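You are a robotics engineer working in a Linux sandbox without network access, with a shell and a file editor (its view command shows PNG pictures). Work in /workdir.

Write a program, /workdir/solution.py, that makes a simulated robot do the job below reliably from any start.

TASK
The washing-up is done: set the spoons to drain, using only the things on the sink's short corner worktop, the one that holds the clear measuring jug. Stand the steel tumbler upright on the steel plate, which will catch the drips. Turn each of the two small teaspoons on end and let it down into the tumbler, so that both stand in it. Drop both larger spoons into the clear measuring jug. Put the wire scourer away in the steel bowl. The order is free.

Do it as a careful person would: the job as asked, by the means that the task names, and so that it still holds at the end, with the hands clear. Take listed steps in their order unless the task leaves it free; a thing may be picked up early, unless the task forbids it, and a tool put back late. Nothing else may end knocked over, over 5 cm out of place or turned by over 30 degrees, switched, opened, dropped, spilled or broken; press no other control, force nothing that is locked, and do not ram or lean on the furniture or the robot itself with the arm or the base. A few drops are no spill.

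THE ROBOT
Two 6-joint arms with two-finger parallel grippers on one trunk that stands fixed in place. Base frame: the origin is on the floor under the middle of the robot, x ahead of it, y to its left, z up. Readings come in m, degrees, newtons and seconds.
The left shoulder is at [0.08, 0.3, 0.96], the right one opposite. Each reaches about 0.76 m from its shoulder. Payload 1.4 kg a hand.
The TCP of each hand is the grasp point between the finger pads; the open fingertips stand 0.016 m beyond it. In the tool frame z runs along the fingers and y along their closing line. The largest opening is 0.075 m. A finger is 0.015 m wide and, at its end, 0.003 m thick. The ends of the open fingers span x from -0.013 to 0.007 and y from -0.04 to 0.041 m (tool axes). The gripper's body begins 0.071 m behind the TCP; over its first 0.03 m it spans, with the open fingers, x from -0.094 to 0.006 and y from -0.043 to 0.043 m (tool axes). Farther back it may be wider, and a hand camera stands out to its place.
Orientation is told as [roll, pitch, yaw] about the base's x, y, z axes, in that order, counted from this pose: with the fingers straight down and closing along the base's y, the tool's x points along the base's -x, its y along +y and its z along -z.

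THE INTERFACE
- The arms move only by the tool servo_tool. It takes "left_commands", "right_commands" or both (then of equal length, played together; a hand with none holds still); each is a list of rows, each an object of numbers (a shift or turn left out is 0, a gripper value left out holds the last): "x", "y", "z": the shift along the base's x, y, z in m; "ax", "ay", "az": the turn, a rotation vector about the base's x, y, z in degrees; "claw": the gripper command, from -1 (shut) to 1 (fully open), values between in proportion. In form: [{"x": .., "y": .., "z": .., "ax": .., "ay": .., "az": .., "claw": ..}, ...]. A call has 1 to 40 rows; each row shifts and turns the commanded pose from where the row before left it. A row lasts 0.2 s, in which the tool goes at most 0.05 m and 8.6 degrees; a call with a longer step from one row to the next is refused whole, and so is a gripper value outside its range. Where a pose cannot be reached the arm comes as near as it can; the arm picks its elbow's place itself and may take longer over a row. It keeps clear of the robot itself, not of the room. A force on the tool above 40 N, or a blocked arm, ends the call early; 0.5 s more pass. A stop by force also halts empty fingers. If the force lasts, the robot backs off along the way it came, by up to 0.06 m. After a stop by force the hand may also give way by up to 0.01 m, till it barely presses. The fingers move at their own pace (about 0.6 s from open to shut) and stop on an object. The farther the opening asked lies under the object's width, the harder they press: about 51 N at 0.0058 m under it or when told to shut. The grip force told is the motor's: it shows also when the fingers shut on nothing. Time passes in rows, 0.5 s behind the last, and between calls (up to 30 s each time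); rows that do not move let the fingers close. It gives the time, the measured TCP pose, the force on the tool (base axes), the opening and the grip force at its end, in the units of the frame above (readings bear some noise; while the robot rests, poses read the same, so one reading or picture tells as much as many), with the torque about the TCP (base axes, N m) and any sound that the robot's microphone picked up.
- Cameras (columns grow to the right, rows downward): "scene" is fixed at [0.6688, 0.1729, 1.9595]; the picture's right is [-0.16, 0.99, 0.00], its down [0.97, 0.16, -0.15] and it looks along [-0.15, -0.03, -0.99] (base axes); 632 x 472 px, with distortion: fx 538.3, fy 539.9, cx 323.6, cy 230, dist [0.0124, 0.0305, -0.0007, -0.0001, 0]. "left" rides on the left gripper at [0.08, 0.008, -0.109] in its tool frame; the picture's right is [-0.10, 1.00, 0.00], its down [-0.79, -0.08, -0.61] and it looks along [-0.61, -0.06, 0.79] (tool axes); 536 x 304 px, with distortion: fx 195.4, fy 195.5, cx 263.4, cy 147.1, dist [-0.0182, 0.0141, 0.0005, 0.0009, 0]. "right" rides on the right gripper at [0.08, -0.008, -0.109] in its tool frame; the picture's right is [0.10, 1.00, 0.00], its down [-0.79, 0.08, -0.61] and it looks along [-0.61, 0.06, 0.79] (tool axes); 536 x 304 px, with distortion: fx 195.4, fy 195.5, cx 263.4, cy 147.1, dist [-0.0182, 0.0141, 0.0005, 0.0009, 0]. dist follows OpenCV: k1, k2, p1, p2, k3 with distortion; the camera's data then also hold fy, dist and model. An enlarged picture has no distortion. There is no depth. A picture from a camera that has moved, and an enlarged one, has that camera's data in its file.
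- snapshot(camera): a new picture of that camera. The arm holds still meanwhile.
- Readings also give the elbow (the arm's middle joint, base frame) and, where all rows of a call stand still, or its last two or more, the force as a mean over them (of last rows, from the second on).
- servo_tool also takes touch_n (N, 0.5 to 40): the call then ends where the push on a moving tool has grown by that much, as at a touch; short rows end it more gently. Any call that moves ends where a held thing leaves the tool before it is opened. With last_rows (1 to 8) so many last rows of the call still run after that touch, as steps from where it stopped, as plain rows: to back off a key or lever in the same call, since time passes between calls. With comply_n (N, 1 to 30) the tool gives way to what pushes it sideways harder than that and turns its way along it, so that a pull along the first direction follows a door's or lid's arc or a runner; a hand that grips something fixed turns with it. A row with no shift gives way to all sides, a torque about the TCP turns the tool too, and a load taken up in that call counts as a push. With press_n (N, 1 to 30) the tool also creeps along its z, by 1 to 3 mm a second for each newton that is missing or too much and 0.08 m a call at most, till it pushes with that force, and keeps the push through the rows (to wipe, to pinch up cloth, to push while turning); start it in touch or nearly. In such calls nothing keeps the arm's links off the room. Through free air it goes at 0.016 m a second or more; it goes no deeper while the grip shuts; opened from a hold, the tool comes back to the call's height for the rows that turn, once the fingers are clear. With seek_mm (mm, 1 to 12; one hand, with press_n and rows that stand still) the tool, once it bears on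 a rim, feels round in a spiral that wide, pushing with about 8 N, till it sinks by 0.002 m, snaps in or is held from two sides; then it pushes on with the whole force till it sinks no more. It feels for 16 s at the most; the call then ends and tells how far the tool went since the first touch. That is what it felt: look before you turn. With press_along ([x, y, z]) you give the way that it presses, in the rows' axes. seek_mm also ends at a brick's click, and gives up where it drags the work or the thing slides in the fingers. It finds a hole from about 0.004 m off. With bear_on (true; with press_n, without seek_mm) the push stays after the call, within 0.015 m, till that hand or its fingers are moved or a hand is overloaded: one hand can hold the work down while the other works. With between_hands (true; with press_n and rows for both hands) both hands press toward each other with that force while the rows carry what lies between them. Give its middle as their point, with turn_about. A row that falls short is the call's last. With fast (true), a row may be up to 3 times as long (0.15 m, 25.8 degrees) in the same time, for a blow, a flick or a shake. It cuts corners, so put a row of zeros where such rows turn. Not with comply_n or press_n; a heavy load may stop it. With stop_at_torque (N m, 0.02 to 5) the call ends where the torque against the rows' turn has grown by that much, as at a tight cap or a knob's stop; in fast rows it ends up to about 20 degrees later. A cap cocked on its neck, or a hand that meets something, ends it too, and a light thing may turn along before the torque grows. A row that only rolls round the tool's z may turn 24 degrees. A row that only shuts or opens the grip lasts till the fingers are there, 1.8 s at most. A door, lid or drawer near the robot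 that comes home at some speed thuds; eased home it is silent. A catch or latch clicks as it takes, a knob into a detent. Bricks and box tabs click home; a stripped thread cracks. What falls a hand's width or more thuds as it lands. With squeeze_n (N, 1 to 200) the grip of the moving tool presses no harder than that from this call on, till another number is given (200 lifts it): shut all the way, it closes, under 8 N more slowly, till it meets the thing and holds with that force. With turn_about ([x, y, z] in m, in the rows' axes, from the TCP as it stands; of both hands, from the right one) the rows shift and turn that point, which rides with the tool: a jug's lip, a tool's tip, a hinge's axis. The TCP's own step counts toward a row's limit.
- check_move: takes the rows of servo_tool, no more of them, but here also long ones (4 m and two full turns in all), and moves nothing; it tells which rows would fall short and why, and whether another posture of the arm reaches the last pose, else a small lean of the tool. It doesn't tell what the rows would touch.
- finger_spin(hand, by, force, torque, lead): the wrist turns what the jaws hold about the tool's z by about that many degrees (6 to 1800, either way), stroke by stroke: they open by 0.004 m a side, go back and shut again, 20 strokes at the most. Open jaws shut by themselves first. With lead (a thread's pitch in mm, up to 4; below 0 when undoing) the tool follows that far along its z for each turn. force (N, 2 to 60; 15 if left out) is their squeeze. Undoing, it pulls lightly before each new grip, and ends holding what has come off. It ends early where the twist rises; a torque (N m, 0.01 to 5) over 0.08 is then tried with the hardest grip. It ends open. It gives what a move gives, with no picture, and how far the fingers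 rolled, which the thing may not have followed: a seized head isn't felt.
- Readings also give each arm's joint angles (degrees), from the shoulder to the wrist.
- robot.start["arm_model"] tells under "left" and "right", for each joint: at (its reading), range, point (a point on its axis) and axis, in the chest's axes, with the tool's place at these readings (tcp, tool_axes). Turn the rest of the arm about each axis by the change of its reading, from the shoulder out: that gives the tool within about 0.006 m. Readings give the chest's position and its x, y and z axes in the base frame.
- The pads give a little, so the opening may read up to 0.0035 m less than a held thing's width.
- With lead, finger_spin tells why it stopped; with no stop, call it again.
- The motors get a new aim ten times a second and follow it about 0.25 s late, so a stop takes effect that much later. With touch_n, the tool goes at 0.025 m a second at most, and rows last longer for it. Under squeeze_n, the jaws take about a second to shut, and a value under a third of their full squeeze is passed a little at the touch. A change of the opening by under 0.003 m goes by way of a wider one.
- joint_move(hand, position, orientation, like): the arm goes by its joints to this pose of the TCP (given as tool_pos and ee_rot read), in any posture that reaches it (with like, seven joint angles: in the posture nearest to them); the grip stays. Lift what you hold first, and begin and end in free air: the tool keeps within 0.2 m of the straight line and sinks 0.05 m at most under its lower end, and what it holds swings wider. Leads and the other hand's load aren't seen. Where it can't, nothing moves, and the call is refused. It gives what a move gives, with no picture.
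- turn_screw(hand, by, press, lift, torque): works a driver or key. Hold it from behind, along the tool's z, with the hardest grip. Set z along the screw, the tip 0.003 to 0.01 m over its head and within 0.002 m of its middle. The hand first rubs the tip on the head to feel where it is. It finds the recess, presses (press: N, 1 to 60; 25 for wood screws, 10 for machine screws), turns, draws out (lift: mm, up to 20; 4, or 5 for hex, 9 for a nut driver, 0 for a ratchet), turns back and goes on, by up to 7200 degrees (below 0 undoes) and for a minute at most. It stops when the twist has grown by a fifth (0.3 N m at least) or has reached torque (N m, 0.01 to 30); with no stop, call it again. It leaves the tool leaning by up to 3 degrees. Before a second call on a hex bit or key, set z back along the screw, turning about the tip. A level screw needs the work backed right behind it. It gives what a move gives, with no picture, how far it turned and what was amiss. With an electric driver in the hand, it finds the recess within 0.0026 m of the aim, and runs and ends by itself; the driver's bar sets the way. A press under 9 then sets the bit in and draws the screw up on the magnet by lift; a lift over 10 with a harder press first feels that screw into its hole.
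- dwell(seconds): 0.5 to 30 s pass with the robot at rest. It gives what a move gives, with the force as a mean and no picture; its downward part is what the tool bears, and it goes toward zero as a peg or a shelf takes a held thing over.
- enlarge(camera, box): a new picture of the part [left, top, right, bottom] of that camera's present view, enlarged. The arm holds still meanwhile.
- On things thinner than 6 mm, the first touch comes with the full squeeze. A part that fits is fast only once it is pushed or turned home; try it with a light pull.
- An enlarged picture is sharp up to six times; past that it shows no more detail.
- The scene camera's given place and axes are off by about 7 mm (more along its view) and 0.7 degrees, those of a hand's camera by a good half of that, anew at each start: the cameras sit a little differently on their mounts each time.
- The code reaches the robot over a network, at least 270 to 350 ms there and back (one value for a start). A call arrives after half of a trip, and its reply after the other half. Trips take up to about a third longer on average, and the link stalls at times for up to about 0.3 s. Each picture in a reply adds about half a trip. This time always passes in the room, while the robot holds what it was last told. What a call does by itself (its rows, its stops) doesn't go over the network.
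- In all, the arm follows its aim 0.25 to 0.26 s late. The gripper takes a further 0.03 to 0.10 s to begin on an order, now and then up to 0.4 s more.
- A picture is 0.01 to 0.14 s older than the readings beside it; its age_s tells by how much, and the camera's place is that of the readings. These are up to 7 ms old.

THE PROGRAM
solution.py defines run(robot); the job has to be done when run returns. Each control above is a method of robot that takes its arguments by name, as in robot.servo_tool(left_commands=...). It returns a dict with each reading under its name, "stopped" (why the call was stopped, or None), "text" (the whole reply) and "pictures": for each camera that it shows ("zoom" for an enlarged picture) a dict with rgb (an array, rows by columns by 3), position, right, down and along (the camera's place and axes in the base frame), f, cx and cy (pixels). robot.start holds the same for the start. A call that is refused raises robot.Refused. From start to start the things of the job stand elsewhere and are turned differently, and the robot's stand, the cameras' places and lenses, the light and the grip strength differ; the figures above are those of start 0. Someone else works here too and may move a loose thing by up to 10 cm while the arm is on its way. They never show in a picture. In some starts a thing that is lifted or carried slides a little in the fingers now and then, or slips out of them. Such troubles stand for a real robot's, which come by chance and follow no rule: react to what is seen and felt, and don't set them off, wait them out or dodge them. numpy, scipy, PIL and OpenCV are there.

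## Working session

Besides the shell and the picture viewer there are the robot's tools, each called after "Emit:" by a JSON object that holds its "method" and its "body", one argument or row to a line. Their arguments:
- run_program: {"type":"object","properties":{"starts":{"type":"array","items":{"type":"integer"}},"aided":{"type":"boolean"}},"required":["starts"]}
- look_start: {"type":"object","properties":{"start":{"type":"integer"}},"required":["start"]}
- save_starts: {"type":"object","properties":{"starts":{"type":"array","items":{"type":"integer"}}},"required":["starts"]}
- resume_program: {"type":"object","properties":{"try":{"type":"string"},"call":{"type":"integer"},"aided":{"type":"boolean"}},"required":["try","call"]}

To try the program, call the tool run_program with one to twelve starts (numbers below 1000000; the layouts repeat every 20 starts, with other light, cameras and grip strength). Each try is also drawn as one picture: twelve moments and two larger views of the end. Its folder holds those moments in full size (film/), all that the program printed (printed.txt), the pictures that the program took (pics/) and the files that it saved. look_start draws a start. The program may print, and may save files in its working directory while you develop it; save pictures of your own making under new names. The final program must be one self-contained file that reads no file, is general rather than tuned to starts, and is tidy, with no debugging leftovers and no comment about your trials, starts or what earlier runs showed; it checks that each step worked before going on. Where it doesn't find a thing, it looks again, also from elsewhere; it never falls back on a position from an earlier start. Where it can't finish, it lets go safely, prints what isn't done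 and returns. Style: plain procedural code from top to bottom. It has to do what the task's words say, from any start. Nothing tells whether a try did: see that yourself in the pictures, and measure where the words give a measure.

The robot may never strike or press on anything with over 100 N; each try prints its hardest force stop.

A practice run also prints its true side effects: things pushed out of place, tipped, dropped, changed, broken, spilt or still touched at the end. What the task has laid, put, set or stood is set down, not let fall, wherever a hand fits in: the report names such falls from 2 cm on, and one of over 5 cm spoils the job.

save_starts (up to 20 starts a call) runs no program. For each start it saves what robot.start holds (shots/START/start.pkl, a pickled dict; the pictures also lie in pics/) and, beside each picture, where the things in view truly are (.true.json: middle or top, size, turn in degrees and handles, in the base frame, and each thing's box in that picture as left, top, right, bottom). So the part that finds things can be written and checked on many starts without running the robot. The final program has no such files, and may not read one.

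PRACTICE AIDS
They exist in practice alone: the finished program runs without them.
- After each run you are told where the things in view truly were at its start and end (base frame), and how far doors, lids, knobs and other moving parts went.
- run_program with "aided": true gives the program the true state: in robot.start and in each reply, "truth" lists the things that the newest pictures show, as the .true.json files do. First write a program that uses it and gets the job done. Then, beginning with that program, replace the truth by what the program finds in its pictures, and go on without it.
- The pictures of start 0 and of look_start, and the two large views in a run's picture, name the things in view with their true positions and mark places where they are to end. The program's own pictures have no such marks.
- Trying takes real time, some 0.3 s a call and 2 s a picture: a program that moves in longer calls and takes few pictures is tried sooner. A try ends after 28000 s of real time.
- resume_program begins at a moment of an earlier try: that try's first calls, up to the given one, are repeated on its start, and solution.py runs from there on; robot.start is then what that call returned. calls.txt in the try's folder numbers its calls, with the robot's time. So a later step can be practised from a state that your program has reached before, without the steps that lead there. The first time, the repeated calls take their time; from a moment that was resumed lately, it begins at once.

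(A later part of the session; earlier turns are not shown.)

```bash
cd /workdir; cat src/30_view.py src/40_sight.py
```

```text
# ---------------------------------------------------------------- top views

CELL = 0.001
CORNER = np.array([0.15, -0.25])
GRID = vector(CORNER[0] + CELL * np.arange(860)[:, None], CORNER[1] + CELL * np.arange(980), TOP)


def blur(image, sigma):
    return cv2.GaussianBlur(image.astype(np.float32), (0, 0), sigma)


def blur_where(image, mask, sigma):
    return blur(image * mask, sigma) / (blur(mask, sigma) + 1e-4)


def shrink(mask, cells):
    return cv2.erode(mask.astype(np.uint8), np.ones((2 * cells + 1,) * 2, np.uint8)) > 0


def rectify(picture, usable=None):
    """The picture's log brightness on the worktop's plane, and where it has any."""
    light = np.log(picture["rgb"].mean(2, dtype=np.float32) + 10)
    inside = np.zeros(light.shape, np.uint8)
    inside[2:-2, 2:-2] = 1 if usable is None else usable[2:-2, 2:-2]
    where = project(picture, GRID).astype(np.float32)
    return cv2.remap(light, where, None, cv2.INTER_CUBIC), cv2.remap(inside, where, None, cv2.INTER_NEAREST) > 0


def make_view(eye, light, seen):
    """A top view: brightness, its edges and thin bright lines (both up to 1 in length), and where they are known.

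    An edge points up the slope. A line is given by its normal, with the angle doubled.
    """
    smooth = blur_where(light, seen, 0.9)
    slope = np.dstack(np.gradient(smooth))
    (xx, xy), (_, yy) = np.gradient(slope[..., 0]), np.gradient(slope[..., 1])
    seen, bend = shrink(seen, 2), np.dstack([yy - xx, -2 * xy])
    return {"eye": np.array(eye), "light": light, "seen": seen,
            "edges": slope / (norm(slope)[..., None] + 0.06) * seen[..., None],
            "lines": bend / (norm(bend)[..., None] + 0.008) * seen[..., None]}


def join_views(overview, tiles):
    """One top view from enlarged pictures, each brought to the overview's exposure."""
    base, seen = rectify(overview)
    light = base.copy()
    for tile in tiles:
        part, inside = rectify(tile)
        inside &= seen
        part += blur_where(base - blur(part, 1.0), shrink(inside, 3), 14)
        light[inside] = part[inside]
    return make_view(overview["position"], light, seen)


def flatten(view, points):
    """The cells of the view at which points above the worktop show."""
    eye = view["eye"]
    spread = (eye[2] - TOP) / np.maximum(eye[2] - points[..., 2:], 1e-3)
    return (eye[:2] + (points[..., :2] - eye[:2]) * spread - CORNER) / CELL


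def raise_to(view, cells, height):
    """The points at this height that show at these cells."""
    eye = view["eye"]
    xy = eye[:2] + (CORNER + cells * CELL - eye[:2]) * (eye[2] - height) / (eye[2] - TOP)
    return vector(xy[..., 0], xy[..., 1], height)


def look_up(image, cells):
    return map_coordinates(image, np.moveaxis(cells, -1, 0), output=np.float32, order=1)


# ---------------------------------------------------------------- finding things

LEAST_SCORES = {"plate": 0.5, "bowl": 0.5, "jug": 0.42, "scourer": 0.4, "tumbler": 0.48, "spoon": 0.38, "teaspoon": 0.38}
SPOON_BOWL = np.abs(np.arange(80) - 39.5) < 16  # the bowl's points in a spoon's outline
AROUND = level(np.linspace(0, 2 * np.pi, 96, endpoint=False))[:, :2]


def outward(loop):
    """Outward normals of an anticlockwise loop."""
    along = unit(np.roll(loop, -1, -2) - np.roll(loop, 1, -2))
    return vector(along[..., 1], -along[..., 0])


def doubled(v):
    """Directions with their angles doubled, so that opposite ones become equal."""
    return np.stack([v[..., 0] ** 2 - v[..., 1] ** 2, 2 * v[..., 0] * v[..., 1]], -1)


def agreement(field, loop, directions):
    return sum(look_up(field[..., k], loop) * directions[..., k] for k in (0, 1))


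def contrast(view, loop):
    """For each point of a loop of cells, how clearly the view gets darker outward (-1 to 1)."""
    return agreement(view["edges"], loop, -outward(loop))


def ring(centre, radius, count=72):
    return centre[..., None, :] + radius * level(np.linspace(0, 2 * np.pi, count, endpoint=False))


def spoon_points(kind, share, side=0.0, face_down=False):
    """Points of a spoon in its own frame: x from its middle toward the bowl, z above the worktop."""
    width, height = np.interp(share, *SPOON_WIDTH), np.interp(share, *SPOON_HEIGHT)
    if face_down:
        width, height = np.minimum(width, 0.88 * width + 0.004), 0.072 + 0.053 * share - height
    return LENGTHS[kind] * vector(share - 0.5, side * width, height)


def spoon_outline(spoon):
    """Points round a lying spoon, or round each of many."""
    share = np.r_[0, 0.012, np.linspace(0.03, 0.66, 22), np.linspace(0.69, 0.97, 14), 0.985, 1]
    loop = np.vstack([spoon_points(spoon["kind"], share[::-side], side, spoon["face_down"]) for side in (-1, 1)])
    return spoon["at"][..., None, :] + loop @ back(about(2, spoon["yaw"]))


def spoon_match(view, spoon):
    """How clearly each point of a spoon's outline shows, and whether it is in view.

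    Off the dark worktop a spoon may be darker than what is round it.
    """
    loop = flatten(view, spoon_outline(spoon))
    match = contrast(view, loop)
    if "light_ground" in view:
        match = np.where(look_up(view["light_ground"], loop) > 0.5, 0.8 * np.abs(match), match)
    return match, look_up(view["seen"], loop)


def spoon_score(view, spoon):
    """Both the bowl and the handle have to match."""
    match, seen = spoon_match(view, spoon)
    parts = [match[..., part].sum(-1) / np.maximum(seen[..., part].sum(-1), 16) for part in (SPOON_BOWL, ~SPOON_BOWL)]
    return (np.mean(parts, 0) + np.min(parts, 0)) / 2


def vessel_outline(view, kind, place, foot):
    """The cells round an upright vessel at (x, y, scale): its rim, and the jug's foot where that sticks out."""
    foot_radius, rim_radius, height, _ = SHAPES[kind]
    base, rim = (flatten(view, ring(vector(place[..., 0], place[..., 1], foot + z), radius * place[..., 2, None, None], 96))
                 for radius, z in ((foot_radius, 0), (rim_radius, height)))
    sticks_out = np.sum((base - rim) * AROUND, -1, keepdims=True) > 0
    return np.where(sticks_out & (kind == "jug"), base, rim)


def vessel_match(view, kind, outline):
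    """How clearly each point of a vessel's outline shows. The tumbler's rim is a thin bright line."""
    if kind == "tumbler":
        return agreement(view["lines"], outline, doubled(AROUND))
    match = agreement(view["edges"], outline, -AROUND)
    return np.maximum(match, -0.5 * match)


def vessel_score(view, kind, place, foot):
    outline = vessel_outline(view, kind, place, foot)
    return vessel_match(view, kind, outline).sum(-1) / np.maximum(look_up(view["seen"], outline).sum(-1), 50)


def climb(score, place, steps):
    """Searches round a place in finer and finer steps; gives the best place and its score."""
    offsets = combinations(*[np.arange(-2, 3)] * len(steps)).T * steps
    for scale in (1, 0.5, 0.25):
        trials = place + offsets * scale
        values = score(trials)
        place = trials[np.argmax(values)]
    return place, float(values.max())


def cell_points(view, height):
    """For each cell, the point at this height that shows there."""
    return raise_to(view, (GRID[..., :2] - CORNER) / CELL, height)


def sweep(field, loop, directions):
    """The mean agreement of a field with directions along a loop round (0, 0), for the loop shifted to each cell."""
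    cells = np.rint(loop).astype(int)
    reach = np.abs(cells).max()
    kernel = np.zeros((2 * reach + 1, 2 * reach + 1, 2), np.float32)
    np.add.at(kernel, tuple((cells + reach).T), directions / len(loop))
    return sum(cv2.filter2D(field[..., k], -1, kernel[..., k], borderType=cv2.BORDER_CONSTANT) for k in (0, 1))


def peaks(values, count, apart):
    """Indices of the highest values, each some cells from the others."""
    values, found = values.copy(), []
    for _ in range(count):
        i, j = np.unravel_index(np.argmax(values), values.shape)
        if values[i, j] <= 0:
            break
        found.append((i, j))
        values[max(i - apart, 0):i + apart + 1, max(j - apart, 0):j + apart + 1] = 0
    return found


def covered(view, points, cells=4):
    """The cells on and near the convex shape that the points span."""
    mask = np.zeros(GRID.shape[:2], np.uint8)
    hull = cv2.convexHull(np.clip(flatten(view, points.reshape(-1, 3)), -3000, 3000)[:, ::-1].astype(np.int32))
    cv2.fillConvexPoly(mask, hull, 1)
    cv2.polylines(mask, [hull], True, 1, 2 * cells + 1)
    return mask > 0


def without(view, mask):
    keep = ~mask[..., None]
    return dict(view, edges=view["edges"] * keep, lines=view["lines"] * keep, seen=view["seen"] & ~mask)


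def silhouette(view, thing):
    """The cells that a thing covers."""
    kind, at = thing["kind"], thing["at"]
    if kind in LENGTHS:
        return covered(view, spoon_outline(thing)[SPOON_BOWL], 3) | covered(view, spoon_outline(thing)[~SPOON_BOWL], 3)
    foot_radius, rim_radius, height, _ = SHAPES[kind]
    mask = covered(view, np.array([ring(at, foot_radius), ring(at + height * UP, rim_radius)]))
    if kind == "jug":
        for low, high in (((0.05, -0.014, 0.03), (0.103, 0.014, 0.135)), ((-0.073, -0.02, 0.12), (-0.04, 0.02, 0.145))):
            mask |= covered(view, at + combinations(*zip(low, high)).T @ about(2, thing["yaw"]).T)
    return mask


def find_bounds(view):
    """The wall on the left, the worktop's front edge and the sink's rim on the right, each as a line."""
    bounds = {}
    for name, axis, sign, places, span in (("wall", 1, 1, (0.4, 0.71), (0.35, 0.9)),
                                           ("front", 0, -1, (0.17, 0.45), (-0.1, 0.45)),
                                           ("sink", 1, -1, (-0.24, 0.1), (0.45, 0.85))):
        place, slope = combinations(np.arange(*places, CELL), np.arange(-0.03, 0.031, 0.005))
        along = np.arange(*span, 0.005)
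        across = place[:, None] + slope[:, None] * along
        cells = (vector(*((across, along) if axis == 0 else (along, across))) - CORNER) / CELL
        step = 6 * np.eye(2)[axis]
        rise = sign * (look_up(view["light"], cells + step) - look_up(view["light"], cells - step))
        values = (sign * look_up(view["edges"][..., axis], cells) * np.clip(rise, 0, 0.8)).mean(1)
        if name == "sink":
            values *= place > place[values > 0.6 * values.max()].max() - 0.015
        bounds[name] = (place[np.argmax(values)], slope[np.argmax(values)])
    return bounds


def inside_by(bounds, name, points):
    """How far points lie on the worktop's side of one of its bounds."""
    place, slope = bounds[name]
    x, y = points[..., 0], points[..., 1]
    return place + slope * x - y if name == "wall" else x - place - slope * y if name == "front" else y - place - slope * x


def on_worktop(bounds, points, margin):
    return np.all([inside_by(bounds, name, points) > margin for name in bounds], axis=0)


def find_vessel(view, bounds, kind, foot=TOP, near=None, radius=0.0):
    """The best match for an upright vessel, anywhere or near a point."""
    rim = vessel_outline(view, kind, np.r_[view["eye"][:2], 1], foot)
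    points = cell_points(view, foot + SHAPES[kind][2])
    allowed = on_worktop(bounds, points, SHAPES[kind][0] - 0.02)
    if near is not None:
        allowed &= norm(points[..., :2] - near[:2]) < radius
    values = sweep(view["lines"] if kind == "tumbler" else doubled(view["edges"]), rim - rim.mean(0), doubled(AROUND))
    best = {"kind": kind, "at": np.zeros(3), "yaw": 0.0, "score": 0.0}
    for index in peaks(values * allowed, 8, 3):
        place, score = climb(lambda p: vessel_score(view, kind, p, foot), np.r_[points[index][:2], 1], [0.0012, 0.0012, 0.012])
        if score > best["score"]:
            best.update(at=np.r_[place[:2], foot], scale=place[2], score=score)
    if kind == "jug":
        best["yaw"] = find_handle(view, best)
    return best


def find_handle(view, jug):
    """The direction of the jug's handle, by its two sides and the spout opposite."""
    def sides(loop):
        match = contrast(view, flatten(view, jug["at"] + loop @ back(about(2, yaw))))
        return vector(match[:, 1:11].mean(1), match[:, 13:23].mean(1))

    yaw = np.arange(0, 360, 2) * DEG
    reach, side = np.linspace(0.064, 0.098, 12), np.linspace(0.032, -0.032, 24)
    handle = np.max([sides(np.vstack([vector(reach, -half, 0.125), vector(reach[::-1], half, 0.125)]))
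                     for half in (0.0095, 0.011, 0.0125)], 0)
    spout = sides(vector(-0.072 + 0.68 * np.abs(side), side, SHAPES["jug"][2]))
    return yaw[np.argmax(handle.sum(1) + handle.min(1) + np.abs(spout).mean(1))]


def find_bowl(view, bounds):
    """The rims of bowl and jug look equally wide from above, but the bowl's is sharper and its inside brighter."""
    def likeness(thing):
        inside = covered(view, ring(thing["at"] + SHAPES["bowl"][2] * UP, 0.9 * SHAPES["bowl"][1]), 0)
        return thing["score"] + 0.5 * view["light"][inside].mean() if thing["score"] > LEAST_SCORES["bowl"] else 0

    first = find_vessel(view, bounds, "bowl")
    return max(first, find_vessel(without(view, silhouette(view, first)), bounds, "bowl"), key=likeness)


def wires(view):
    """For each cell, how clearly strong edges run in all directions round it."""
    ex, ey = view["edges"][..., 0], view["edges"][..., 1]
    xx, yy, xy = blur(ex * ex, 3), blur(ey * ey, 3), blur(ex * ey, 3)
    return np.clip(((xx + yy) / 2 - np.sqrt((xx - yy) ** 2 / 4 + xy ** 2) - 0.05) / 0.11, 0, 1)


def find_scourer(view, bounds):
    """The scourer is a round patch of wires."""
    distance = norm(vector(np.arange(-46, 47)[:, None], np.arange(-46, 47))) * CELL
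    body, around = (distance > 0.012) & (distance < 0.035), (distance > 0.038) & (distance < 0.046)
    values = cv2.filter2D(wires(view), -1, (body / body.sum() - 0.7 * around / around.sum()).astype(np.float32))
    points = cell_points(view, TOP + 0.02)
    values *= on_worktop(bounds, points, -0.01)
    index = np.unravel_index(np.argmax(values), values.shape)
    return {"kind": "scourer", "at": np.r_[points[index][:2], TOP], "yaw": 0.0, "score": float(values[index])}


def fit_spoon(view, kind, oval, face_down):
    """The best match for a spoon whose bowl is near a point."""
    def spoon_at(place):
        middle = vector(place[..., 0], place[..., 1], TOP) - 0.34 * LENGTHS[kind] * level(place[..., 2])
        return {"kind": kind, "at": middle, "yaw": place[..., 2], "face_down": face_down}

    place = np.r_[oval[:2], 0]
    for shifts, turns in (([0], np.arange(0, 360, 2)), (np.arange(-0.004, 0.005, 0.002), np.arange(-8, 9))):
        places = place + combinations(shifts, shifts, turns * DEG).T
        place = places[np.argmax(spoon_score(view, spoon_at(places)))]
    place, score = climb(lambda p: spoon_score(view, spoon_at(p)), place, [0.001, 0.001, 0.5 * DEG])
    return dict(spoon_at(place), score=score)


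def handle_runs_on(view, spoon):
    """Whether two straight edges go on past the end of the handle, as on a longer spoon."""
    sides, across, along = np.array([-1, 1])[:, None, None], np.arange(0.001, 0.011, CELL)[:, None], np.linspace(0.005, 0.03, 12)
    axes = about(2, spoon["yaw"])
    cells = flatten(view, spoon["at"] + vector(-LENGTHS[spoon["kind"]] / 2 - along, sides * across, 0.005) @ axes.T)
    return agreement(view["edges"], cells, -sides[..., None] * axes[:2, 1]).mean(-1).max(-1).min() > 0.4


def find_spoons(view, bounds, dropped):
    """The spoons that lie flat, best first: ovals are looked for, then a handle on each."""
    edges = cv2.resize(view["edges"], None, fx=0.5, fy=0.5, interpolation=cv2.INTER_AREA)
    points, found, spoons = cell_points(view, TOP + 0.01)[::2, ::2], [], []
    for kind, face_down in itertools.product(LENGTHS, {False, dropped}):
        half_axes = np.array([0.16, 0.103]) * LENGTHS[kind] * (0.93 if face_down else 1)
        ovals = [AROUND[::2] * half_axes / CELL / 2 @ about(2, yaw)[:2, :2].T for yaw in np.arange(0, 180, 20) * DEG]
        values = np.max([sweep(edges, oval, -outward(oval)) for oval in ovals], 0) * on_worktop(bounds, points, -0.04)
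        found += [fit_spoon(view, kind, points[index], face_down) for index in peaks(values, 12, 5)]
    for spoon in sorted(found, key=lambda thing: -thing["score"]):
        if (spoon_score(view, spoon) > LEAST_SCORES[spoon["kind"]] and on_worktop(bounds, spoon["at"], 0.014)
                and not (spoon["kind"] == "teaspoon" and handle_runs_on(view, spoon))):
            spoons.append(spoon)
            view = dict(view, edges=view["edges"] * ~silhouette(view, spoon)[..., None])
    return spoons


def things_of(scene, *kinds):
    return [thing for thing in scene["things"] if thing["kind"] in kinds]


def apart_from(scene, thing):
    return dict(scene, things=[other for other in scene["things"] if other is not thing])


def unexplained(view, scene, *spared):
    """The view with the known things blanked out, but for some kinds."""
    masks = [silhouette(view, thing) for thing in scene["things"] if thing["kind"] not in spared]
    return without(view, np.any(masks, 0)) if masks else view


def lacking(scene):
    """The kinds of which a thing is neither seen nor known to be put away."""
    return [kind for kind in LEAST_SCORES
            if len(things_of(scene, kind)) + scene["put away"].get(kind, 0) < (2 if kind in LENGTHS else 1)]


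def find_things(view, scene):
    """Adds the things that a top view shows and the scene lacks."""
    bounds = scene["bounds"]
    for kind in [kind for kind in SHAPES if kind in lacking(scene)]:
        rest = unexplained(view, scene, *{"scourer": ("plate", "bowl"), "tumbler": ("plate",)}.get(kind, ()))
        thing = (find_scourer(rest, bounds) if kind == "scourer" else find_bowl(rest, bounds) if kind == "bowl"
                 else find_vessel(rest, bounds, kind))
        if thing["score"] > LEAST_SCORES[kind]:
            scene["things"].append(thing)
    light_ground = [~on_worktop(bounds, GRID, 0.0)] + [silhouette(view, plate) for plate in things_of(scene, "plate")]
    rest = dict(unexplained(view, scene, "plate"), light_ground=np.any(light_ground, 0))
    for spoon in find_spoons(rest, bounds, bool(scene["failed"])):
        if len(things_of(scene, spoon["kind"])) < 2:
            scene["things"].append(spoon)


def presence(view, thing):
    """How clearly a thing shows where it is expected. The arm may hide two thirds of a vessel's rim."""
    kind, at = thing["kind"], thing["at"]
    if kind in LENGTHS:
        match, seen = spoon_match(view, thing)
        return (match.sum() + 2) / (seen.sum() + 4)
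    if kind == "scourer":
        spot = covered(view, ring(at + 0.025 * UP, 0.022), 0) & view["seen"]
        return (wires(view)[spot].sum() + 100) / (spot.sum() + 200)
    match = vessel_match(view, kind, vessel_outline(view, kind, np.r_[at[:2], thing["scale"]], at[2]))
    return np.convolve(np.tile(match, 2), np.full(32, 1 / 32)).max()


def change_in(view, earlier, vessel):
    """The area in which the vessel looks different than in an earlier view."""
    _, rim, height, _ = SHAPES[vessel["kind"]]
    mouth = covered(view, ring(vessel["at"] + height * UP, rim))
    return np.sum(norm(view["edges"] - earlier["edges"])[mouth] > 0.6) * CELL ** 2


def standing_spoon(kind, vessel, lean, first_share):
    """Points up a spoon that leans in this direction, from the edge of a vessel's floor over the opposite rim."""
    foot, rim, height, floor = SHAPES[vessel["kind"]]
    low, high = vector(-0.85 * foot, 0, floor), vector(0.92 * rim, 0, height)
    points = low + LENGTHS[kind] * np.arange(first_share, 1.01, 0.04)[:, None] * unit(high - low)
    return vessel["at"] + points @ back(about(2, lean))


def find_lean(view, earlier, kind, vessel):
    """The direction in which a spoon leans that has come into a vessel since an earlier view."""
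    leans = np.arange(0, 360, 4) * DEG
    upper_ends = flatten(view, standing_spoon(kind, vessel, leans, 0.84))
    return leans[np.argmax(look_up(blur(norm(view["edges"] - earlier["edges"]), 2), upper_ends).mean(1))]
# ---------------------------------------------------------------- looking

def look_down(robot, points):
    """A sharp top view of the area round these points, from enlarged pictures of the scene camera."""
    overview = robot.snapshot(camera="scene")["pictures"]["scene"]
    size, box = np.array(overview["rgb"].shape[1::-1]), np.array([240, 180])
    where = np.clip(project(overview, points.reshape(-1, 3)), 0, size)
    low, high = where.min(0), where.max(0)
    counts = np.maximum(np.ceil((high - low - 10) / (box - 10)), 1).astype(int)
    corners = [np.linspace(low[k], high[k] - box[k], counts[k]) if counts[k] > 1 else [(low[k] + high[k] - box[k]) / 2]
               for k in (0, 1)]
    tiles = []
    for corner in np.clip(combinations(*corners).T, 0, size - box).astype(int):
        if np.all((where >= corner) & (where <= corner + box), 1).mean() > 0.01:
            tiles.append(robot.enlarge(camera="scene", box=np.r_[corner, corner + box].tolist())["pictures"]["zoom"])
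    return join_views(overview, tiles)


def speckle(light, seen):
    """The worktop's fine pattern at an even strength, and where it shows."""
    seen = shrink(seen & (np.abs(blur(light, 1.5) - blur(light, 5)) < 0.2) & (light < np.log(160)), 3)
    pattern = (blur(light, 1) - blur_where(light, seen, 4)) * seen
    return np.clip(pattern / np.sqrt(blur_where(pattern ** 2, seen, 8) + 1e-5), -2.5, 2.5), seen


def past_fingers(arm, picture):
    """The part of a hand camera's picture that the gripper does not hide."""
    usable = np.ones(picture["rgb"].shape[:2], np.uint8)
    camera = posed(picture, *arm["mount"])
    half = arm["opening"] / 2
    parts = [combinations((-0.1, 0.012), (-0.06, 0.06), (-0.075, -0.06)).T]
    for side in (-1, 1):
        parts.append(np.array([[0.011, half - 0.003, 0.02], [0.011, half + 0.007, 0.02], [-0.06, half - 0.003, -0.015],
                               [0.011, half + 0.04, -0.055], [-0.1, half + 0.03, -0.05], [0.011, half - 0.003, -0.06],
                               [-0.1, half - 0.003, -0.04]]) * [1, side, 1])
    for part in parts:
        cv2.fillConvexPoly(usable, cv2.convexHull(project(camera, part).astype(np.int32)), 0)
    return usable


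def match_patches(pattern, picture, usable, search, half):
    """Points where patches of the worktop seem to be in a picture, and where they are in the pattern."""
    patches, seen = speckle(*rectify(picture, usable))
    rays = GRID - picture["position"]
    sharp = norm(rays) ** 2 / -rays[..., 2] / picture["f"] < 0.0035
    cover = cv2.blur((seen & sharp & (pattern != 0)).astype(np.float32), (2 * half + 1,) * 2)
    wide, pairs = half + search, []
    for i, j in 12 * np.argwhere(cover[wide:-wide - 1:12, wide:-wide - 1:12] > 0.55) + wide:
        fit = cv2.matchTemplate(pattern[i - wide:i + wide + 1, j - wide:j + wide + 1],
                                patches[i - half:i + half + 1, j - half:j + half + 1], cv2.TM_CCORR) / (2 * half + 1) ** 2
        _, best, _, (b, a) = cv2.minMaxLoc(fit)
        if best > 0.15 and 0 < min(a, b) and max(a, b) < 2 * search:
            before, after = np.array([fit[a - 1, b], fit[a, b - 1]]), np.array([fit[a + 1, b], fit[a, b + 1]])
            shift = np.array([a, b]) - search + 0.5 * (before - after) / (before + after - 2 * best - 1e-9)
            pairs.append([GRID[i, j], GRID[i, j] + np.r_[shift * CELL, 0]])
    return np.swapaxes(np.reshape(pairs, (-1, 2, 3)), 0, 1)


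def locate_camera(pattern, picture, usable):
    """The picture with its camera's place corrected by the worktop's speckle, or None."""
    def shifted(x):
        return posed(picture, picture["position"] + x[:3], turn(x[3:]) @ camera_axes(picture))

    def misfit(x):
        return np.r_[(project(shifted(x), true[kept]) - pixels[kept]).ravel(), x * [5, 5, 5, 1.25, 1.25, 1.25]]

    change = np.zeros(6)
    for search, half in ((30, 18), (8, 16), (3, 14)):
        seeming, true = match_patches(pattern, shifted(change), usable, search, half)
        if len(true) < 20:
            return None
        kept, pixels = np.ones(len(true), bool), project(shifted(change), seeming)
        if search > 10:
            kept = cv2.estimateAffine2D(seeming[:, :2] / CELL, true[:, :2] / CELL, ransacReprojThreshold=3)[1].ravel() > 0
        change = least_squares(misfit, change, loss="cauchy", x_scale=[0.01] * 3 + [0.05] * 3).x
        agreeing = np.sum(norm(project(shifted(change), true) - pixels) < 1.5)
        if agreeing < max(12, 0.3 * len(true)):
            return None
    return shifted(change) if agreeing >= 60 else None


def fit_errors(arm):
    """Fits the arm's errors to the poses in which its camera was located, most closely to the last one."""
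    joints, positions, axes = (np.array(part) for part in zip(*arm["sightings"]))
    weights = np.r_[np.ones(len(joints) - 1), 4][:, None]

    def misfit(x):
        position, R = camera_at(dict(arm, errors=x * ERROR_SIZES), joints)
        return np.r_[(weights * np.c_[(position - positions) / 0.001, turn_of(R @ back(axes)) / 0.004]).ravel(), x]

    arm["errors"] = least_squares(misfit, arm["errors"] / ERROR_SIZES, loss="soft_l1", f_scale=3).x * ERROR_SIZES


def look_from_hand(arm, pattern=None):
    """A top view from the hand's camera. Given the worktop's pattern, it also refines the arm's errors."""
    picture = arm["robot"].snapshot(camera=arm["side"])["pictures"][arm["side"]]
    usable = past_fingers(arm, picture)
    for sag in [] if pattern is None else [0] if arm["sightings"] else [4, 7, 1, -2, 10]:
        located = locate_camera(pattern, posed(picture, *camera_at(arm, arm["joints"] + sag * DEG * np.eye(6)[3])), usable)
        if located:
            arm["sightings"].append((arm["joints"], located["position"], camera_axes(located)))
            fit_errors(arm)
            break
    picture = posed(picture, *camera_at(arm, arm["joints"]))
    return make_view(picture["position"], *rectify(picture, usable))


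def measure_mount(arm):
    """Corrects the camera's place on the gripper by the open fingertips, seen against the light wall."""
    side, sides = arm["side"], np.array([-1, 1])
    tips = vector(0.006, sides * (arm["opening"] / 2 + 0.0015), 0.0155)
    middle = project(posed(arm["robot"].start["pictures"][side], *arm["mount"]), tips).mean(0)
    box = np.r_[middle - [88, 50], middle + [88, 50]].astype(int).tolist()
    picture = arm["robot"].enlarge(camera=side, box=box)["pictures"]["zoom"]
    light = blur(picture["rgb"].mean(2), 0.7)
    _, parts = cv2.connectedComponents((light < 0.55 * np.median(light)).astype(np.uint8))
    pixels = []
    for half in np.array_split(np.arange(light.shape[1]), 2):
        rows, columns = np.nonzero(parts == np.argmax(np.r_[0, np.bincount(parts[-1, half])[1:]]))
        pixels.append([columns[rows <= rows.min() + 2].mean(), rows.min()])
    position, axes = arm["mount"]
    fit = least_squares(lambda x: (project(posed(picture, position + x, axes), tips) - pixels).ravel(), np.zeros(3))
    if norm(fit.x) > 0.02 or np.abs(fit.fun).max() > 3:
        return False
    arm["mount"] = (position + fit.x, axes)
    return True
```

```bash
cd /workdir; cat src/50_plan.py; cat dev/wrap.py dev/e6.py dev/brief.sh dev/build.py
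```

```text
# ---------------------------------------------------------------- keeping clear

TRUNK = ((-0.2, -0.36, 0.0), (0.1, 0.36, 0.98))
NO_LOAD = np.zeros((0, 3))


def hand_shape(arm, opening, load=NO_LOAD):
    """Balls (x, y, z, radius) in the tool's frame for the gripper and its load; thin parts have no radius."""
    z = np.arange(0.016, -0.056, -0.005)
    edge = np.interp(z, [-0.05, -0.04, -0.02, 0.016], [-0.108, -0.09, -0.055, -0.013])
    outer = opening / 2 + np.interp(z, [-0.055, -0.005, 0.016], [0.033, 0.007, 0.003])
    finger = np.vstack([vector(x, y, z, 0) for x, y in ((0.007, opening / 2), (0.007, outer), (edge, opening / 2),
                                                        (edge / 2, outer))])
    body = combinations((-0.083, -0.06, -0.035, -0.01), (-0.028, 0, 0.028), (-0.082,), (0.02,)).T
    rest = [[-0.044, 0, -0.125, 0.04], [-0.044, 0, -0.166, 0.05], [0.02, 0, -0.118, 0.012], [0.05, 0, -0.118, 0.012],
            np.r_[arm["mount"][0] + [0.006, 0, -0.009], 0.022]]
    return np.vstack([finger, finger * [1, -1, 1, 1], body, rest, np.c_[load, np.zeros(len(load))]])


def box_distance(points, low, high):
    return norm(np.maximum(np.maximum(low - points, points - high), 0))


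def distance_from(thing, points, thin=False):
    """How far points are from a thing. Points marked as thin may be inside a vessel and brush a spoon there."""
    kind, local = thing["kind"], (points - thing["at"]) @ about(2, thing["yaw"])
    if kind in LENGTHS:
        local = local / LENGTHS[kind]
        return LENGTHS[kind] * np.minimum(box_distance(local, (-0.5, -0.034, 0), (0.2, 0.034, 0.1)),
                                          box_distance(local, (0.2, -0.103, 0), (0.5, 0.103, 0.1)))
    foot, rim, height, _ = SHAPES[kind]
    if thing.get("lying"):
        return box_distance(local, (-height / 2, -rim, 0), (height / 2, rim, 2 * rim))
    waist = 0.058 if kind == "bowl" else 0.6 * foot + 0.4 * rim
    beside = norm(local[..., :2]) - np.interp(local[..., 2], [0, 0.4 * height, height], [foot, waist, rim])
    above = np.maximum(local[..., 2] - height, 0)
    distance = np.hypot(np.where(thin, beside, np.maximum(beside, 0)), above)
    if kind == "jug":
        distance = np.minimum(distance, box_distance(local, (0.056, -0.014, 0.03), (0.103, 0.014, 0.137)))
        distance = np.minimum(distance, box_distance(local, (-0.073, -0.015, 0.125), (-0.058, 0.015, 0.145)))
    if thing.get("spoons") and thin is False:
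        distance = np.minimum(distance, np.hypot(np.maximum(beside - 0.02, 0), np.maximum(above - 0.035, 0)))
    elif "standing" in thing:
        gap = norm(points[..., None, :] - thing["standing"]).min(-1)
        distance = np.minimum(distance, np.where(thin, 0.004 + gap / 2, gap - 0.008))
    return distance


def clearance(arm, scene, q, shape, target=None, landing=False):
    """The least gap between the arm and the room. When landing, the thin parts may reach the worktop."""
    position, R = pose_at(arm, q)
    parts, (read_position, _) = links(arm["side"], q + joint_errors(arm["errors"], q))
    points = position[..., None, :] + np.concatenate([shape[:, :3] @ back(R), parts - read_position[..., None, :]], -2)
    radii = np.r_[shape[:, 3], 0.06, 0.055, 0.042]
    (x, y, z), sensed = np.moveaxis(points, -1, 0), radii + (0.016 if landing else 0.04)
    gaps = np.where(landing & (radii == 0), 1.0, z - TOP)
    gaps = np.minimum(gaps, np.minimum(inside_by(scene["bounds"], "wall", points), box_distance(points, *TRUNK)))
    for thing in scene["things"]:
        reach, height = (0.11, 0.18) if thing["kind"] in ("jug", "tumbler") else (0.11, 0.05)
        near = ((x - thing["at"][0]) ** 2 + (y - thing["at"][1]) ** 2 < (reach + sensed) ** 2) & (z < TOP + height + sensed)
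        if near.any():
            thin = np.broadcast_to(radii == 0, near.shape)[near] if thing is target or thing["kind"] == "plate" else False
            gaps[near] = np.minimum(gaps[near], distance_from(thing, points[near], thin))
    return (gaps - radii).min(-1)


def crowding(room, least, ample):
    """A cost that is 0 with ample room, 1 with the least, and infinite with less."""
    return np.where(room < least, np.inf, np.clip((ample - room) / (ample - least), 0, 1) ** 2)


def choose(arm, scene, poses, costs, shape, target=None, least=np.inf):
    """Index and cost of the best of many short moves, given as poses by step and by move."""
    q = joints_for(arm, poses)
    costs = costs + 1.5 * crowding(spare_range(q).min(0), 0, 8 * DEG)
    order, best = np.argsort(costs)[:np.sum(costs < least)], None
    for some in np.array_split(order, len(order) // 30 + 1):
        totals = costs[some]
        for steps in (q[-1:], q[-3:-2], q):  # two steps rule out most moves
            some, totals = some[totals < least], totals[totals < least]
            if len(some):
                gaps = clearance(arm, scene, steps[:, some], shape, target, landing=True).min(0)
                totals = costs[some] + 5 * crowding(gaps, 0.003, 0.016)
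        if np.any(totals < least):
            best, least = some[np.argmin(totals)], totals.min()
    return (0, np.inf) if best is None else (best, least)


def travel(arm, scene, goal, load=NO_LOAD, rises=(0, 5, 10, 18, 30)):
    """Goes to joint angles through free air, rising on the way as far as needed. A load stays over the worktop."""
    shape, start = hand_shape(arm, arm["opening"], load), arm["joints"]
    best, least = None, np.inf
    for first, last in sorted(itertools.product(rises, repeat=2), key=sum):
        cost = 0.01 * (first + last)
        if cost >= least:
            break
        raised = [np.clip(q + rise * DEG * np.array([0, -1, 0, 1, 0, 0]), *JOINT_RANGES)
                  for q, rise in ((start, first), (goal, last))]
        path = through(start, *raised, goal)
        gaps = clearance(arm, scene, path, shape)
        positions = pose_at(arm, path)[0]
        lengths = np.r_[0, norm(np.diff(positions, axis=0))]
        cost += 60 * np.sum(lengths * crowding(gaps, min(0.002, gaps[0] - 0.002), 0.04).clip(0, 1e6))
        if len(load):
            cost += 20 * np.sum(lengths * ~on_worktop(scene["bounds"], positions, 0.0))
        if cost < least:
            best, least = path, cost
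    if least > 100:
        raise RuntimeError("there is no free way")
    follow(arm, best, STEADY if len(load) else FAST)


# ---------------------------------------------------------------- choosing grasps and releases

# Where a spoon may be gripped, as a share of its length, and which end then goes down (1 for the bowl).
SPOON_GRIPS = [(0.22, 1), (0.28, 1), (0.35, 1), (0.42, 1), (0.5, 1), (0.58, 1), (0.42, -1), (0.5, -1), (0.84, -1)]


def reach_heading(arm, point):
    return bearing(point - SHOULDERS[arm["side"]])


def body_points(thing):
    """Points on a thing where it is. The first is the middle of its foot or the end of its handle."""
    kind = thing["kind"]
    if kind in LENGTHS:
        share = np.r_[0, np.linspace(0.03, 0.97, 22), 1]
        local = np.vstack([spoon_points(kind, share, -1), spoon_points(kind, share, 1)])
    else:
        foot, rim, height, _ = SHAPES[kind]
        rings = ((0, 0.015), (0.5, 0.026), (1, 0.015)) if kind == "scourer" else ((0, foot), (0.5, foot), (1, rim))
        local = np.vstack([np.zeros(3)] + [ring(share * height * UP, radius, 12) for share, radius in rings])
        if thing.get("lying"):
            local = (local - height / 2 * UP) @ about(1, np.pi / 2).T + (foot + rim) / 2 * UP
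    return thing["at"] + local @ about(2, thing["yaw"]).T


def make_hold(arm, scene, thing, poses, costs, width, pitch, end=-1):
    """The best of some grasps that hold a thing in the same way, across this width, or None.

    The thing's lower end is toward the tool's x, and it stands upright when the tool has the given pitch.
    """
    opening = width + 0.02 if thing["kind"] in LENGTHS else WIDEST
    above = (poses[0] - 0.07 * poses[1][..., 2], poses[1])
    index, cost = choose(arm, apart_from(scene, thing), straight(above, poses, 4), costs, hand_shape(arm, opening))
    if cost == np.inf:
        return None
    hold = {"arm": arm, "thing": thing, "cost": cost, "width": width, "opening": opening, "pitch": pitch, "end": end,
            "above": (above[0][index], above[1][index]), "grasp": (poses[0][index], poses[1][index])}
    return dict(hold, load=load_in_hand(thing, hold["grasp"]))


def load_in_hand(thing, pose):
    """The thing's points in the tool's frame, once the fingers have centred it."""
    load = (body_points(thing) - pose[0]) @ pose[1]
    if thing["kind"] in LENGTHS:
        load[:, 1] -= np.tile(load[:, 1].reshape(2, -1).mean(0), 2)
    else:
        load[:, 1] -= load[1:, 1].mean()
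    return load


def spoon_holds(arm, scene, spoon):
    """Pinches from above, with the fingers tilted along the spoon and, for more reach, across it."""
    kind, holds = spoon["kind"], []
    across = np.array([0, 5, -5, 10, -10, 20, -20, 30, -30, 40, -40]) * DEG
    for (share, end), tilt in itertools.product(SPOON_GRIPS, np.arange(-40, 21, 10) * DEG):
        if share == 0.5 and end == -1 and tilt > 0:
            continue
        pinch = spoon["at"] + about(2, spoon["yaw"]) @ spoon_points(kind, share)
        width = 2 * LENGTHS[kind] * np.interp(share, *SPOON_WIDTH)
        R = turn(across[:, None] * level(spoon["yaw"])) @ attitude(spoon["yaw"] + (end > 0) * np.pi, np.pi / 2 + tilt)
        tip = np.array([-0.003 - 0.01 * np.clip(tilt / (20 * DEG), -1, 1), 0, 0.016])
        corners = combinations((-0.013, 0.007), (-width / 2 - 0.013, width / 2 + 0.013), (0.016,)).T - tip
        lowest = (corners @ back(R))[..., 2].min(-1)
        bite = np.minimum((pinch[2] - spoon["at"][2] - 0.0005 + lowest) / -R[:, 2, 2], 0.02 if scene["failed"] else 0.009)
        positions = pinch + bite[:, None] * R[..., 2] - R @ tip
        costs = 2 * crowding(bite, 0.003, 0.008) + np.abs(across) / (12 * DEG) + (tilt / (30 * DEG)) ** 2 + (share > 0.7) * 0.5
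        holds.append(make_hold(arm, scene, spoon, (positions, R), costs, width, tilt, end))
    return holds


def round_holds(arm, scene, thing):
    """Grasps across a round thing: the scourer from any side, the tumbler from the side or, lying, from above."""
    holds, swing, width = [], np.arange(-90, 91, 10) * DEG, 0.066 if thing["kind"] == "tumbler" else 0.038
    if thing.get("lying"):
        across = np.arange(-40, 41, 10) * DEG
        for tilt, along in itertools.product(np.arange(-40, 31, 10) * DEG, (0.01, 0.025)):
            R = turn(across[:, None] * level(thing["yaw"])) @ attitude(thing["yaw"], np.pi / 2 + tilt)
            positions = thing["at"] + along * level(thing["yaw"]) + 0.03 * UP + 0 * R[..., 2]
            holds.append(make_hold(arm, scene, thing, (positions, R), np.abs(across) / (30 * DEG), width, tilt))
        return holds
    if thing["kind"] == "tumbler":
        choices = itertools.product(np.arange(10, 46, 5) * DEG, (0.055, 0.065, 0.075))
    else:
        choices = itertools.product(np.arange(40, 91, 10) * DEG, (SHAPES["scourer"][2] / 2,))
    for pitch, height in choices:
        R = attitude(reach_heading(arm, thing["at"]) + swing, pitch)
        positions = thing["at"] + height * UP + R @ ([0, 0, 0.004] if thing["kind"] == "tumbler" else [-0.003, 0, -0.009])
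        holds.append(make_hold(arm, scene, thing, (positions, R), (swing / (40 * DEG)) ** 2, width, pitch))
    return holds


def lower_end(hold):
    return hold["load"][len(hold["load"]) // 2 - 1 if hold["end"] > 0 else 0] * [1, 0, 1]


def release_choices(kind, target):
    """Ways to put a load down, and their costs.

    A way is the hand's swing from the arm's line, the load's lean at the end and the share of it at the entry,
    how far it stays short of the target's middle and aside from it, and the height at which it is let go.
    """
    swings = np.array([0, 15, -15, 35, -35]) * DEG
    if kind == "tumbler":
        ways = combinations(swings, [0], [1], np.arange(0, 0.041, 0.01), [0], [-0.002])
        return ways, (ways[3] / 0.035) ** 2
    if kind == "scourer":
        ways = combinations(swings, np.arange(-40, 21, 4) * DEG, [1], np.arange(-0.016, 0.03, 0.008), [0],
                            [0.002, 0.005, 0.008, 0.011, 0.015, 0.02, 0.028])
        return ways, (ways[1] / (30 * DEG)) ** 2 + (ways[3] / 0.02) ** 2 + (ways[5] / 0.007) ** 2
    room, height = SHAPES[target["kind"]][0] - 0.012, 0.012 if kind == "teaspoon" else 0.02
    ways = combinations(swings, np.arange(-12, 31, 6) * DEG, [1, 0.3], room * np.array([0, 0.35, 0.7, 1]),
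                        room * np.array([0, 0.55, -0.55] if target.get("spoons") else [0]), height * np.array([0.5, 1, 1.6, 2.4]))
    return ways, (ways[1] / (20 * DEG) - 0.6) ** 2 + 0.2 * (1 - ways[2]) + 0.3 * (ways[4] != 0) + (ways[5] / height) ** 2


def plan_release(hold, scene, target, least=np.inf):
    """The poses between which the load is lowered into or onto its target, and their cost."""
    arm, kind = hold["arm"], hold["thing"]["kind"]
    _, _, height, floor = SHAPES[target["kind"]]
    (swing, lean, first_lean, short, aside, fall), costs = release_choices(kind, target)
    heading = reach_heading(arm, target["at"]) + swing
    R = attitude(heading, hold["pitch"] + lean * [first_lean, np.ones_like(lean)])
    offset = short[:, None] * level(heading) + aside[:, None] * level(heading + np.pi / 2)
    positions = target["at"] - np.array([offset if kind == "tumbler" else 0.3 * offset, offset])
    positions -= R @ (hold["load"][1:].mean(0) if kind == "scourer" else lower_end(hold))
    heights = np.broadcast_arrays(height + (0.055 if target.get("spoons") else 0.025), floor + fall)
    positions[..., 2] = target["at"][2] + heights - (R[..., 2, :] @ hold["load"].T).min(-1)
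    if kind == "tumbler":
        costs += 100 * crowding(0.8 + short - norm(target["at"] - SHOULDERS[arm["side"]]), -1, 0.1)
    poses = straight(*zip(positions, R), 7)
    shape = hand_shape(arm, letting_go(hold), hold["load"])
    index, cost = choose(arm, scene, poses, costs + (swing / (30 * DEG)) ** 2, shape, target, least)
    return list(zip(positions[:, index], R[:, index])), cost


def letting_go(hold):
    """The opening that frees the load."""
    return hold["opening"] + (0.012 if hold["thing"]["kind"] in LENGTHS and hold["end"] < 0 else 0)


def awkwardness(arm, thing):
    """0 for a thing that lies near and in line with the arm, and about 1 for one that lies far or across."""
    angle = thing["yaw"] - reach_heading(arm, thing["at"])
    distance = norm((thing["at"] - SHOULDERS[arm["side"]])[..., :2])
    return np.abs(np.sin(angle if thing["kind"] in LENGTHS else angle / 2)) + 10 * np.maximum(distance - 0.38, 0)


def plan_laying(hold, scene):
    """The poses between which the load is laid down on free worktop, to be easier to take, and their cost."""
    arm, thing = hold["arm"], hold["thing"]
    heading, distance, yaw = combinations(np.arange(-60, 61, 8) * DEG, [0.3, 0.34, 0.38], np.arange(-160, 161, 20) * DEG)
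    places = SHOULDERS[arm["side"]] + distance[:, None] * level(heading)
    places[:, 2] = TOP + 0.002
    R = about(2, yaw) @ hold["grasp"][1]
    positions = places + about(2, yaw) @ (hold["grasp"][0] - thing["at"])
    points = positions[:, None] + hold["load"] @ back(R)
    room = np.min([distance_from(other, points) for other in scene["things"]]
                  + [inside_by(scene["bounds"], name, points) for name in scene["bounds"]], (0, 2))
    costs = (3 * crowding(room, 0.01, 0.08) + 2 * norm(places - thing["at"]) + 0.1 * np.abs(yaw)
             + 4 * awkwardness(arm, dict(thing, at=places, yaw=thing["yaw"] + yaw)))
    poses = straight((positions + 0.04 * UP, R), (positions, R), 3)
    index, cost = choose(arm, scene, poses, costs, hand_shape(arm, hold["opening"], hold["load"]))
    return list(zip(poses[0][::2, index], poses[1][::2, index])), cost


def same_place(thing, other):
    return thing["kind"] == other["kind"] and norm(thing["at"] - other["at"]) < 0.005


def setbacks(scene, hold):
    """A cost for the failures with this thing where it is, highest for those with a like grasp."""
    position, R = hold["grasp"]
    return sum(1 + 2 * (norm(position - other["grasp"][0]) < 0.008 and norm(turn_of(R @ other["grasp"][1].T)) < 6 * DEG)
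               for other in scene["failed"] if same_place(hold["thing"], other["thing"]))


def plan_step(arms, scene, thing, target):
    """The best hold for bringing a thing to its target, or else for laying it where it is easier to take."""
    holds = []
    for arm in arms:
        found = (spoon_holds if thing["kind"] in LENGTHS else round_holds)(arm, scene, thing)
        holds += [dict(hold, cost=hold["cost"] + (arm["side"] == "right") + setbacks(scene, hold)) for hold in found if hold]
    scene, best, least = apart_from(scene, thing), None, np.inf
    lies = thing["kind"] in LENGTHS or thing.get("lying")
    for hold in sorted(holds, key=lambda hold: hold["cost"]):
        if hold["cost"] < least and not (thing["kind"] in LENGTHS and abs(sideways(hold)) > 0.2):
            cost = hold["cost"] + plan_release(hold, scene, target, min(least, 30) - hold["cost"])[1]
            if cost < least:
                best, least = dict(hold, target=target, total=cost), cost
        if lies and hold["cost"] + 6 < least and awkwardness(hold["arm"], thing) > 0.5:
            cost = hold["cost"] + 6 + plan_laying(hold, scene)[1]
            if cost < least:
                best, least = dict(hold, target=None, total=cost), cost
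    return best


def sideways(hold):
    """The slope of the line along which the fingers close."""
    return hold["grasp"][1][2, 1]
import pickle,traceback,time as _time
np.set_printoptions(precision=4,suppress=True,linewidth=170)
LOG=[]
OUT=[None]
def say(*a):
    print(*a,file=OUT[0],flush=True)
class Proxy:
    def __init__(s,robot):
        s.robot=robot;s.start=robot.start;s.Refused=robot.Refused;s.last=robot.start;s.n=0;s.known={};s.busy=None;s.truth=robot.start.get('truth')
    def __getattr__(s,name):
        def call(**kw):
            r=getattr(s.robot,name)(**kw);s.n+=1
            if 'clock' in r: s.last=r
            if r.get('truth'):
                s.truth=r['truth']
                for u in s.truth:
                    k=u['name'].split()[-1]
                    if 'centre' in u and (k in SHAPES or k in LENGTHS):
                        c=np.array(u['centre']);old=s.known.setdefault(k,[])
                        hand=min(norm(np.array(s.last[a+'_tool_pos'])-c) for a in('left','right'))
                        if not any(norm(c-o)<0.012 for o in old):
                            if len(old)>=(2 if k in LENGTHS else 1) and (hand>0.1 or k!=s.busy): say('MOVED',k,mm(c),'tilt',u['tilt'],'from',mm(min(old,key=lambda o:norm(c-o))),'hand',round(hand,3),'n',s.n,'t',s.last['clock'])
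                            old.append(c)
            for k in r:
                if ('leant' in k or 'out of reach' in k) and k not in s.known: s.known[k]=1;say('STOP',s.n,k,r[k])
            if r.get('stopped'): say('STOP',s.n,r['stopped'],'|',r['text'][:300])
            elif name=='servo_tool' and (r.get('sound') or 'thud' in r['text']): say('TEXT',s.n,r.get('sound'),r['text'][-200:])
            LOG.append((name,kw,r))
            return r
        return call
def wrapped(body):
    def go(robot):
        OUT[0]=open('out.txt','w');P=Proxy(robot);LOG.append(('start',{},robot.start))
        try: body(P)
        except Exception: say(traceback.format_exc());print(traceback.format_exc()[-600:])
        pickle.dump(LOG,open('log.pkl','wb'))
    return go
def mm(v): return np.round(np.asarray(v)*1000,1)
def dg(v): return np.round(np.asarray(v)/DEG,2)
def _wrap(name,after=None,before=None):
    f=globals()[name]
    def g(*a,**k):
        if before: before(*a,**k)
        r=f(*a,**k)
        if after: after(r,*a,**k)
        return r
    g.__name__=name;globals()[name]=g
ST={}
def _n(): return f"n{ST['robot'].n} t{ST['robot'].last['clock']}"
def _print(*a): say('PRINT',*a,_n());_builtin_print(*a)
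_builtin_print=print
def say(*a): _builtin_print(*a,file=OUT[0],flush=True)
print=_print
def _pres(r,view,thing):
    x=''
    if thing['kind'] in LENGTHS: x=f" seen {spoon_match(view,thing)[1].sum():.0f}"
    say(f"   presence {thing['kind']} {r:.2f}{x}",_n())
_wrap('presence',_pres)
_wrap('change_in',lambda r,v,e,ves: say(f"   change {ves['kind']} {r*1e6:.0f}"))
def _survey(r,robot,before,views=()):
    say('SURVEY',' '.join(f"{t['kind'][:3]}{np.round(t['at'][:2]*1000).astype(int).tolist()}{t['score']:.2f}"+'d'*bool(t.get('face_down')) for t in r['things']),r['put away'],{k:round(v/DEG) for k,v in r['leans'].items()},_n())
    if 'view' in before: say('   changes',[(t['kind'],round(1e6*_change(r['view'],before['view'],t))) for t in things_of(r,'jug','tumbler')])
_change=lambda v,e,ves: np.sum(norm(v["edges"]-e["edges"])[covered(v,ring(ves["at"]+SHAPES[ves['kind']][2]*UP,SHAPES[ves['kind']][1]))]>0.6)*1e-6
_wrap('survey',_survey)
_wrap('look_around',lambda r,arm,scene: say('LOOKED',arm['side'],len(arm['sightings']),dg(arm['errors'][:7]),len(scene['things']),len(r['things']),_n()))
def _co(h,scene):
    ST['hold']=h
    ST['robot'].busy=h['thing']['kind']
    say('HOLD',h['thing']['kind'],h['arm']['side'],f"cost {h['cost']:.1f}/{h['total']:.1f} beta {h['pitch']/DEG:.0f} end {h['end']} lever {norm(lower_end(h)):.3f} width {h['width']:.4f}",'RELAY'*(h['target'] is None),_n())
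_wrap('carry_out',None,_co)
_wrap('settle',lambda r,arm,pose,*a: say('   settle',mm((tool_pose(arm)[0]-pose[0])@pose[1]),'dz',mm(tool_pose(arm)[0][2]-pose[0][2]),'w',arm['opening'],'F',ST['robot'].last[arm['side']+'_ft_force'],_n()))
_wrap('set_opening',lambda r,arm,o: say('   opening',round(o,4),'->',arm['opening'],_n()))
def _slide(r,arm,pose,step):
    if 'low' in ST: ST['low'].append(f"{(tool_pose(arm)[0][2]-pose[0][2])*1e3:.0f}/{held_up(arm)*1e3:.0f}")
_wrap('slide_to',_slide)
def _inhand(tag):
    h=ST['hold'];k=h['thing']['kind'];tr=ST['robot'].truth;p,R=tool_pose(h['arm']);pts=p+h['load']@R.T
    if not tr or not h['target']: return ''
    c=[u for u in tr if u['name'].split()[-1]==k and 'centre' in u];u=min(c,key=lambda u:norm(np.array(u['centre'])-p))
    tg=[u for u in tr if u['name'].split()[-1]==h['target']['kind'] and 'centre' in u]
    if not tg: return ''
    tg=tg[0];tc=np.array(tg['centre'])-(0.0155*level(tg['yaw']*DEG) if h['target']['kind']=='jug' else 0)
    mid=(pts[0]+pts[len(pts)//2-1]+pts[len(pts)//2]+pts[-1])/4 if k in LENGTHS else pts[1:].mean(0)
    d=np.array(u['centre'])-mid;d[:2]-=(tc-h['target']['at'])[:2]
    return f" {tag} off {np.round(d*1e3)} low {(u['foot_top_z'][0]-pts[:,2].min())*1e3:.0f} tilt {u['tilt']}"+(f"/{np.arcsin(abs(unit(pts[0]-pts[len(pts)//2-1])[2]))/DEG:.0f}" if k in LENGTHS else '')
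def _lower0(arm,end): ST['low']=[];ST['in']=_inhand('entry')
def _lower(r,arm,end):
    p,R=tool_pose(arm);say('LOWER',' '.join(ST.pop('low')),'err',np.round((p-end[0])*1e3),f"gap {((p+ST['hold']['load']@R.T)[:,2].min()-TOP)*1e3:.0f}",ST['in'],_n())
_wrap('lower',_lower,_lower0)
_run=run
def body(robot):
    ST['robot']=robot;_run(robot)
run=wrapped(body)
#!/bin/bash
# compact log: presences on one line
for d in "$@"; do echo "== $d"; python3 - "$d" <<'PY'
import sys,re
line=''
for l in open(sys.argv[1]+'/out.txt'):
    w=l.split()
    if not w: continue
    if w[0]=='presence': line+=f" {w[1][:3]}:{w[2]}"+(f"/{w[4]}" if w[3]=='seen' else '')
    elif w[0]=='opening':
        if w[1]=='0': line+=f" grip {w[3]}"
    elif w[0] in('change','changes'): line+=' '+''.join(w[1:]) if w[0]=='changes' else ''
    elif w[0]=='settle':
        m=re.search(r'\[(.*?)\]',l);v=[float(x) for x in m.group(1).split()]
        if max(map(abs,v))>5.5: line+=f" E{v}"
    elif w[0] in('HOLD','SURVEY','LOOKED','PRINT','MOVED','STOP','Traceback','LOWER'):
        if w[0]=='SURVEY': l='S '+' '.join(re.sub(r'\[.*?\]',' ',l[7:l.index('{')]).split())
        if line: print('     ',line);line=''
        print(l.strip()[:200])
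print(line)
PY
done
import sys,glob
parts=[open(f).read().strip('\n') for f in sorted(glob.glob('/workdir/src/*.py'))]
for f in sys.argv[1:]: parts.append(open(f'/workdir/dev/{f}.py').read())
open('/workdir/solution.py','w').write('\n\n\n'.join(parts)+'\n')
```

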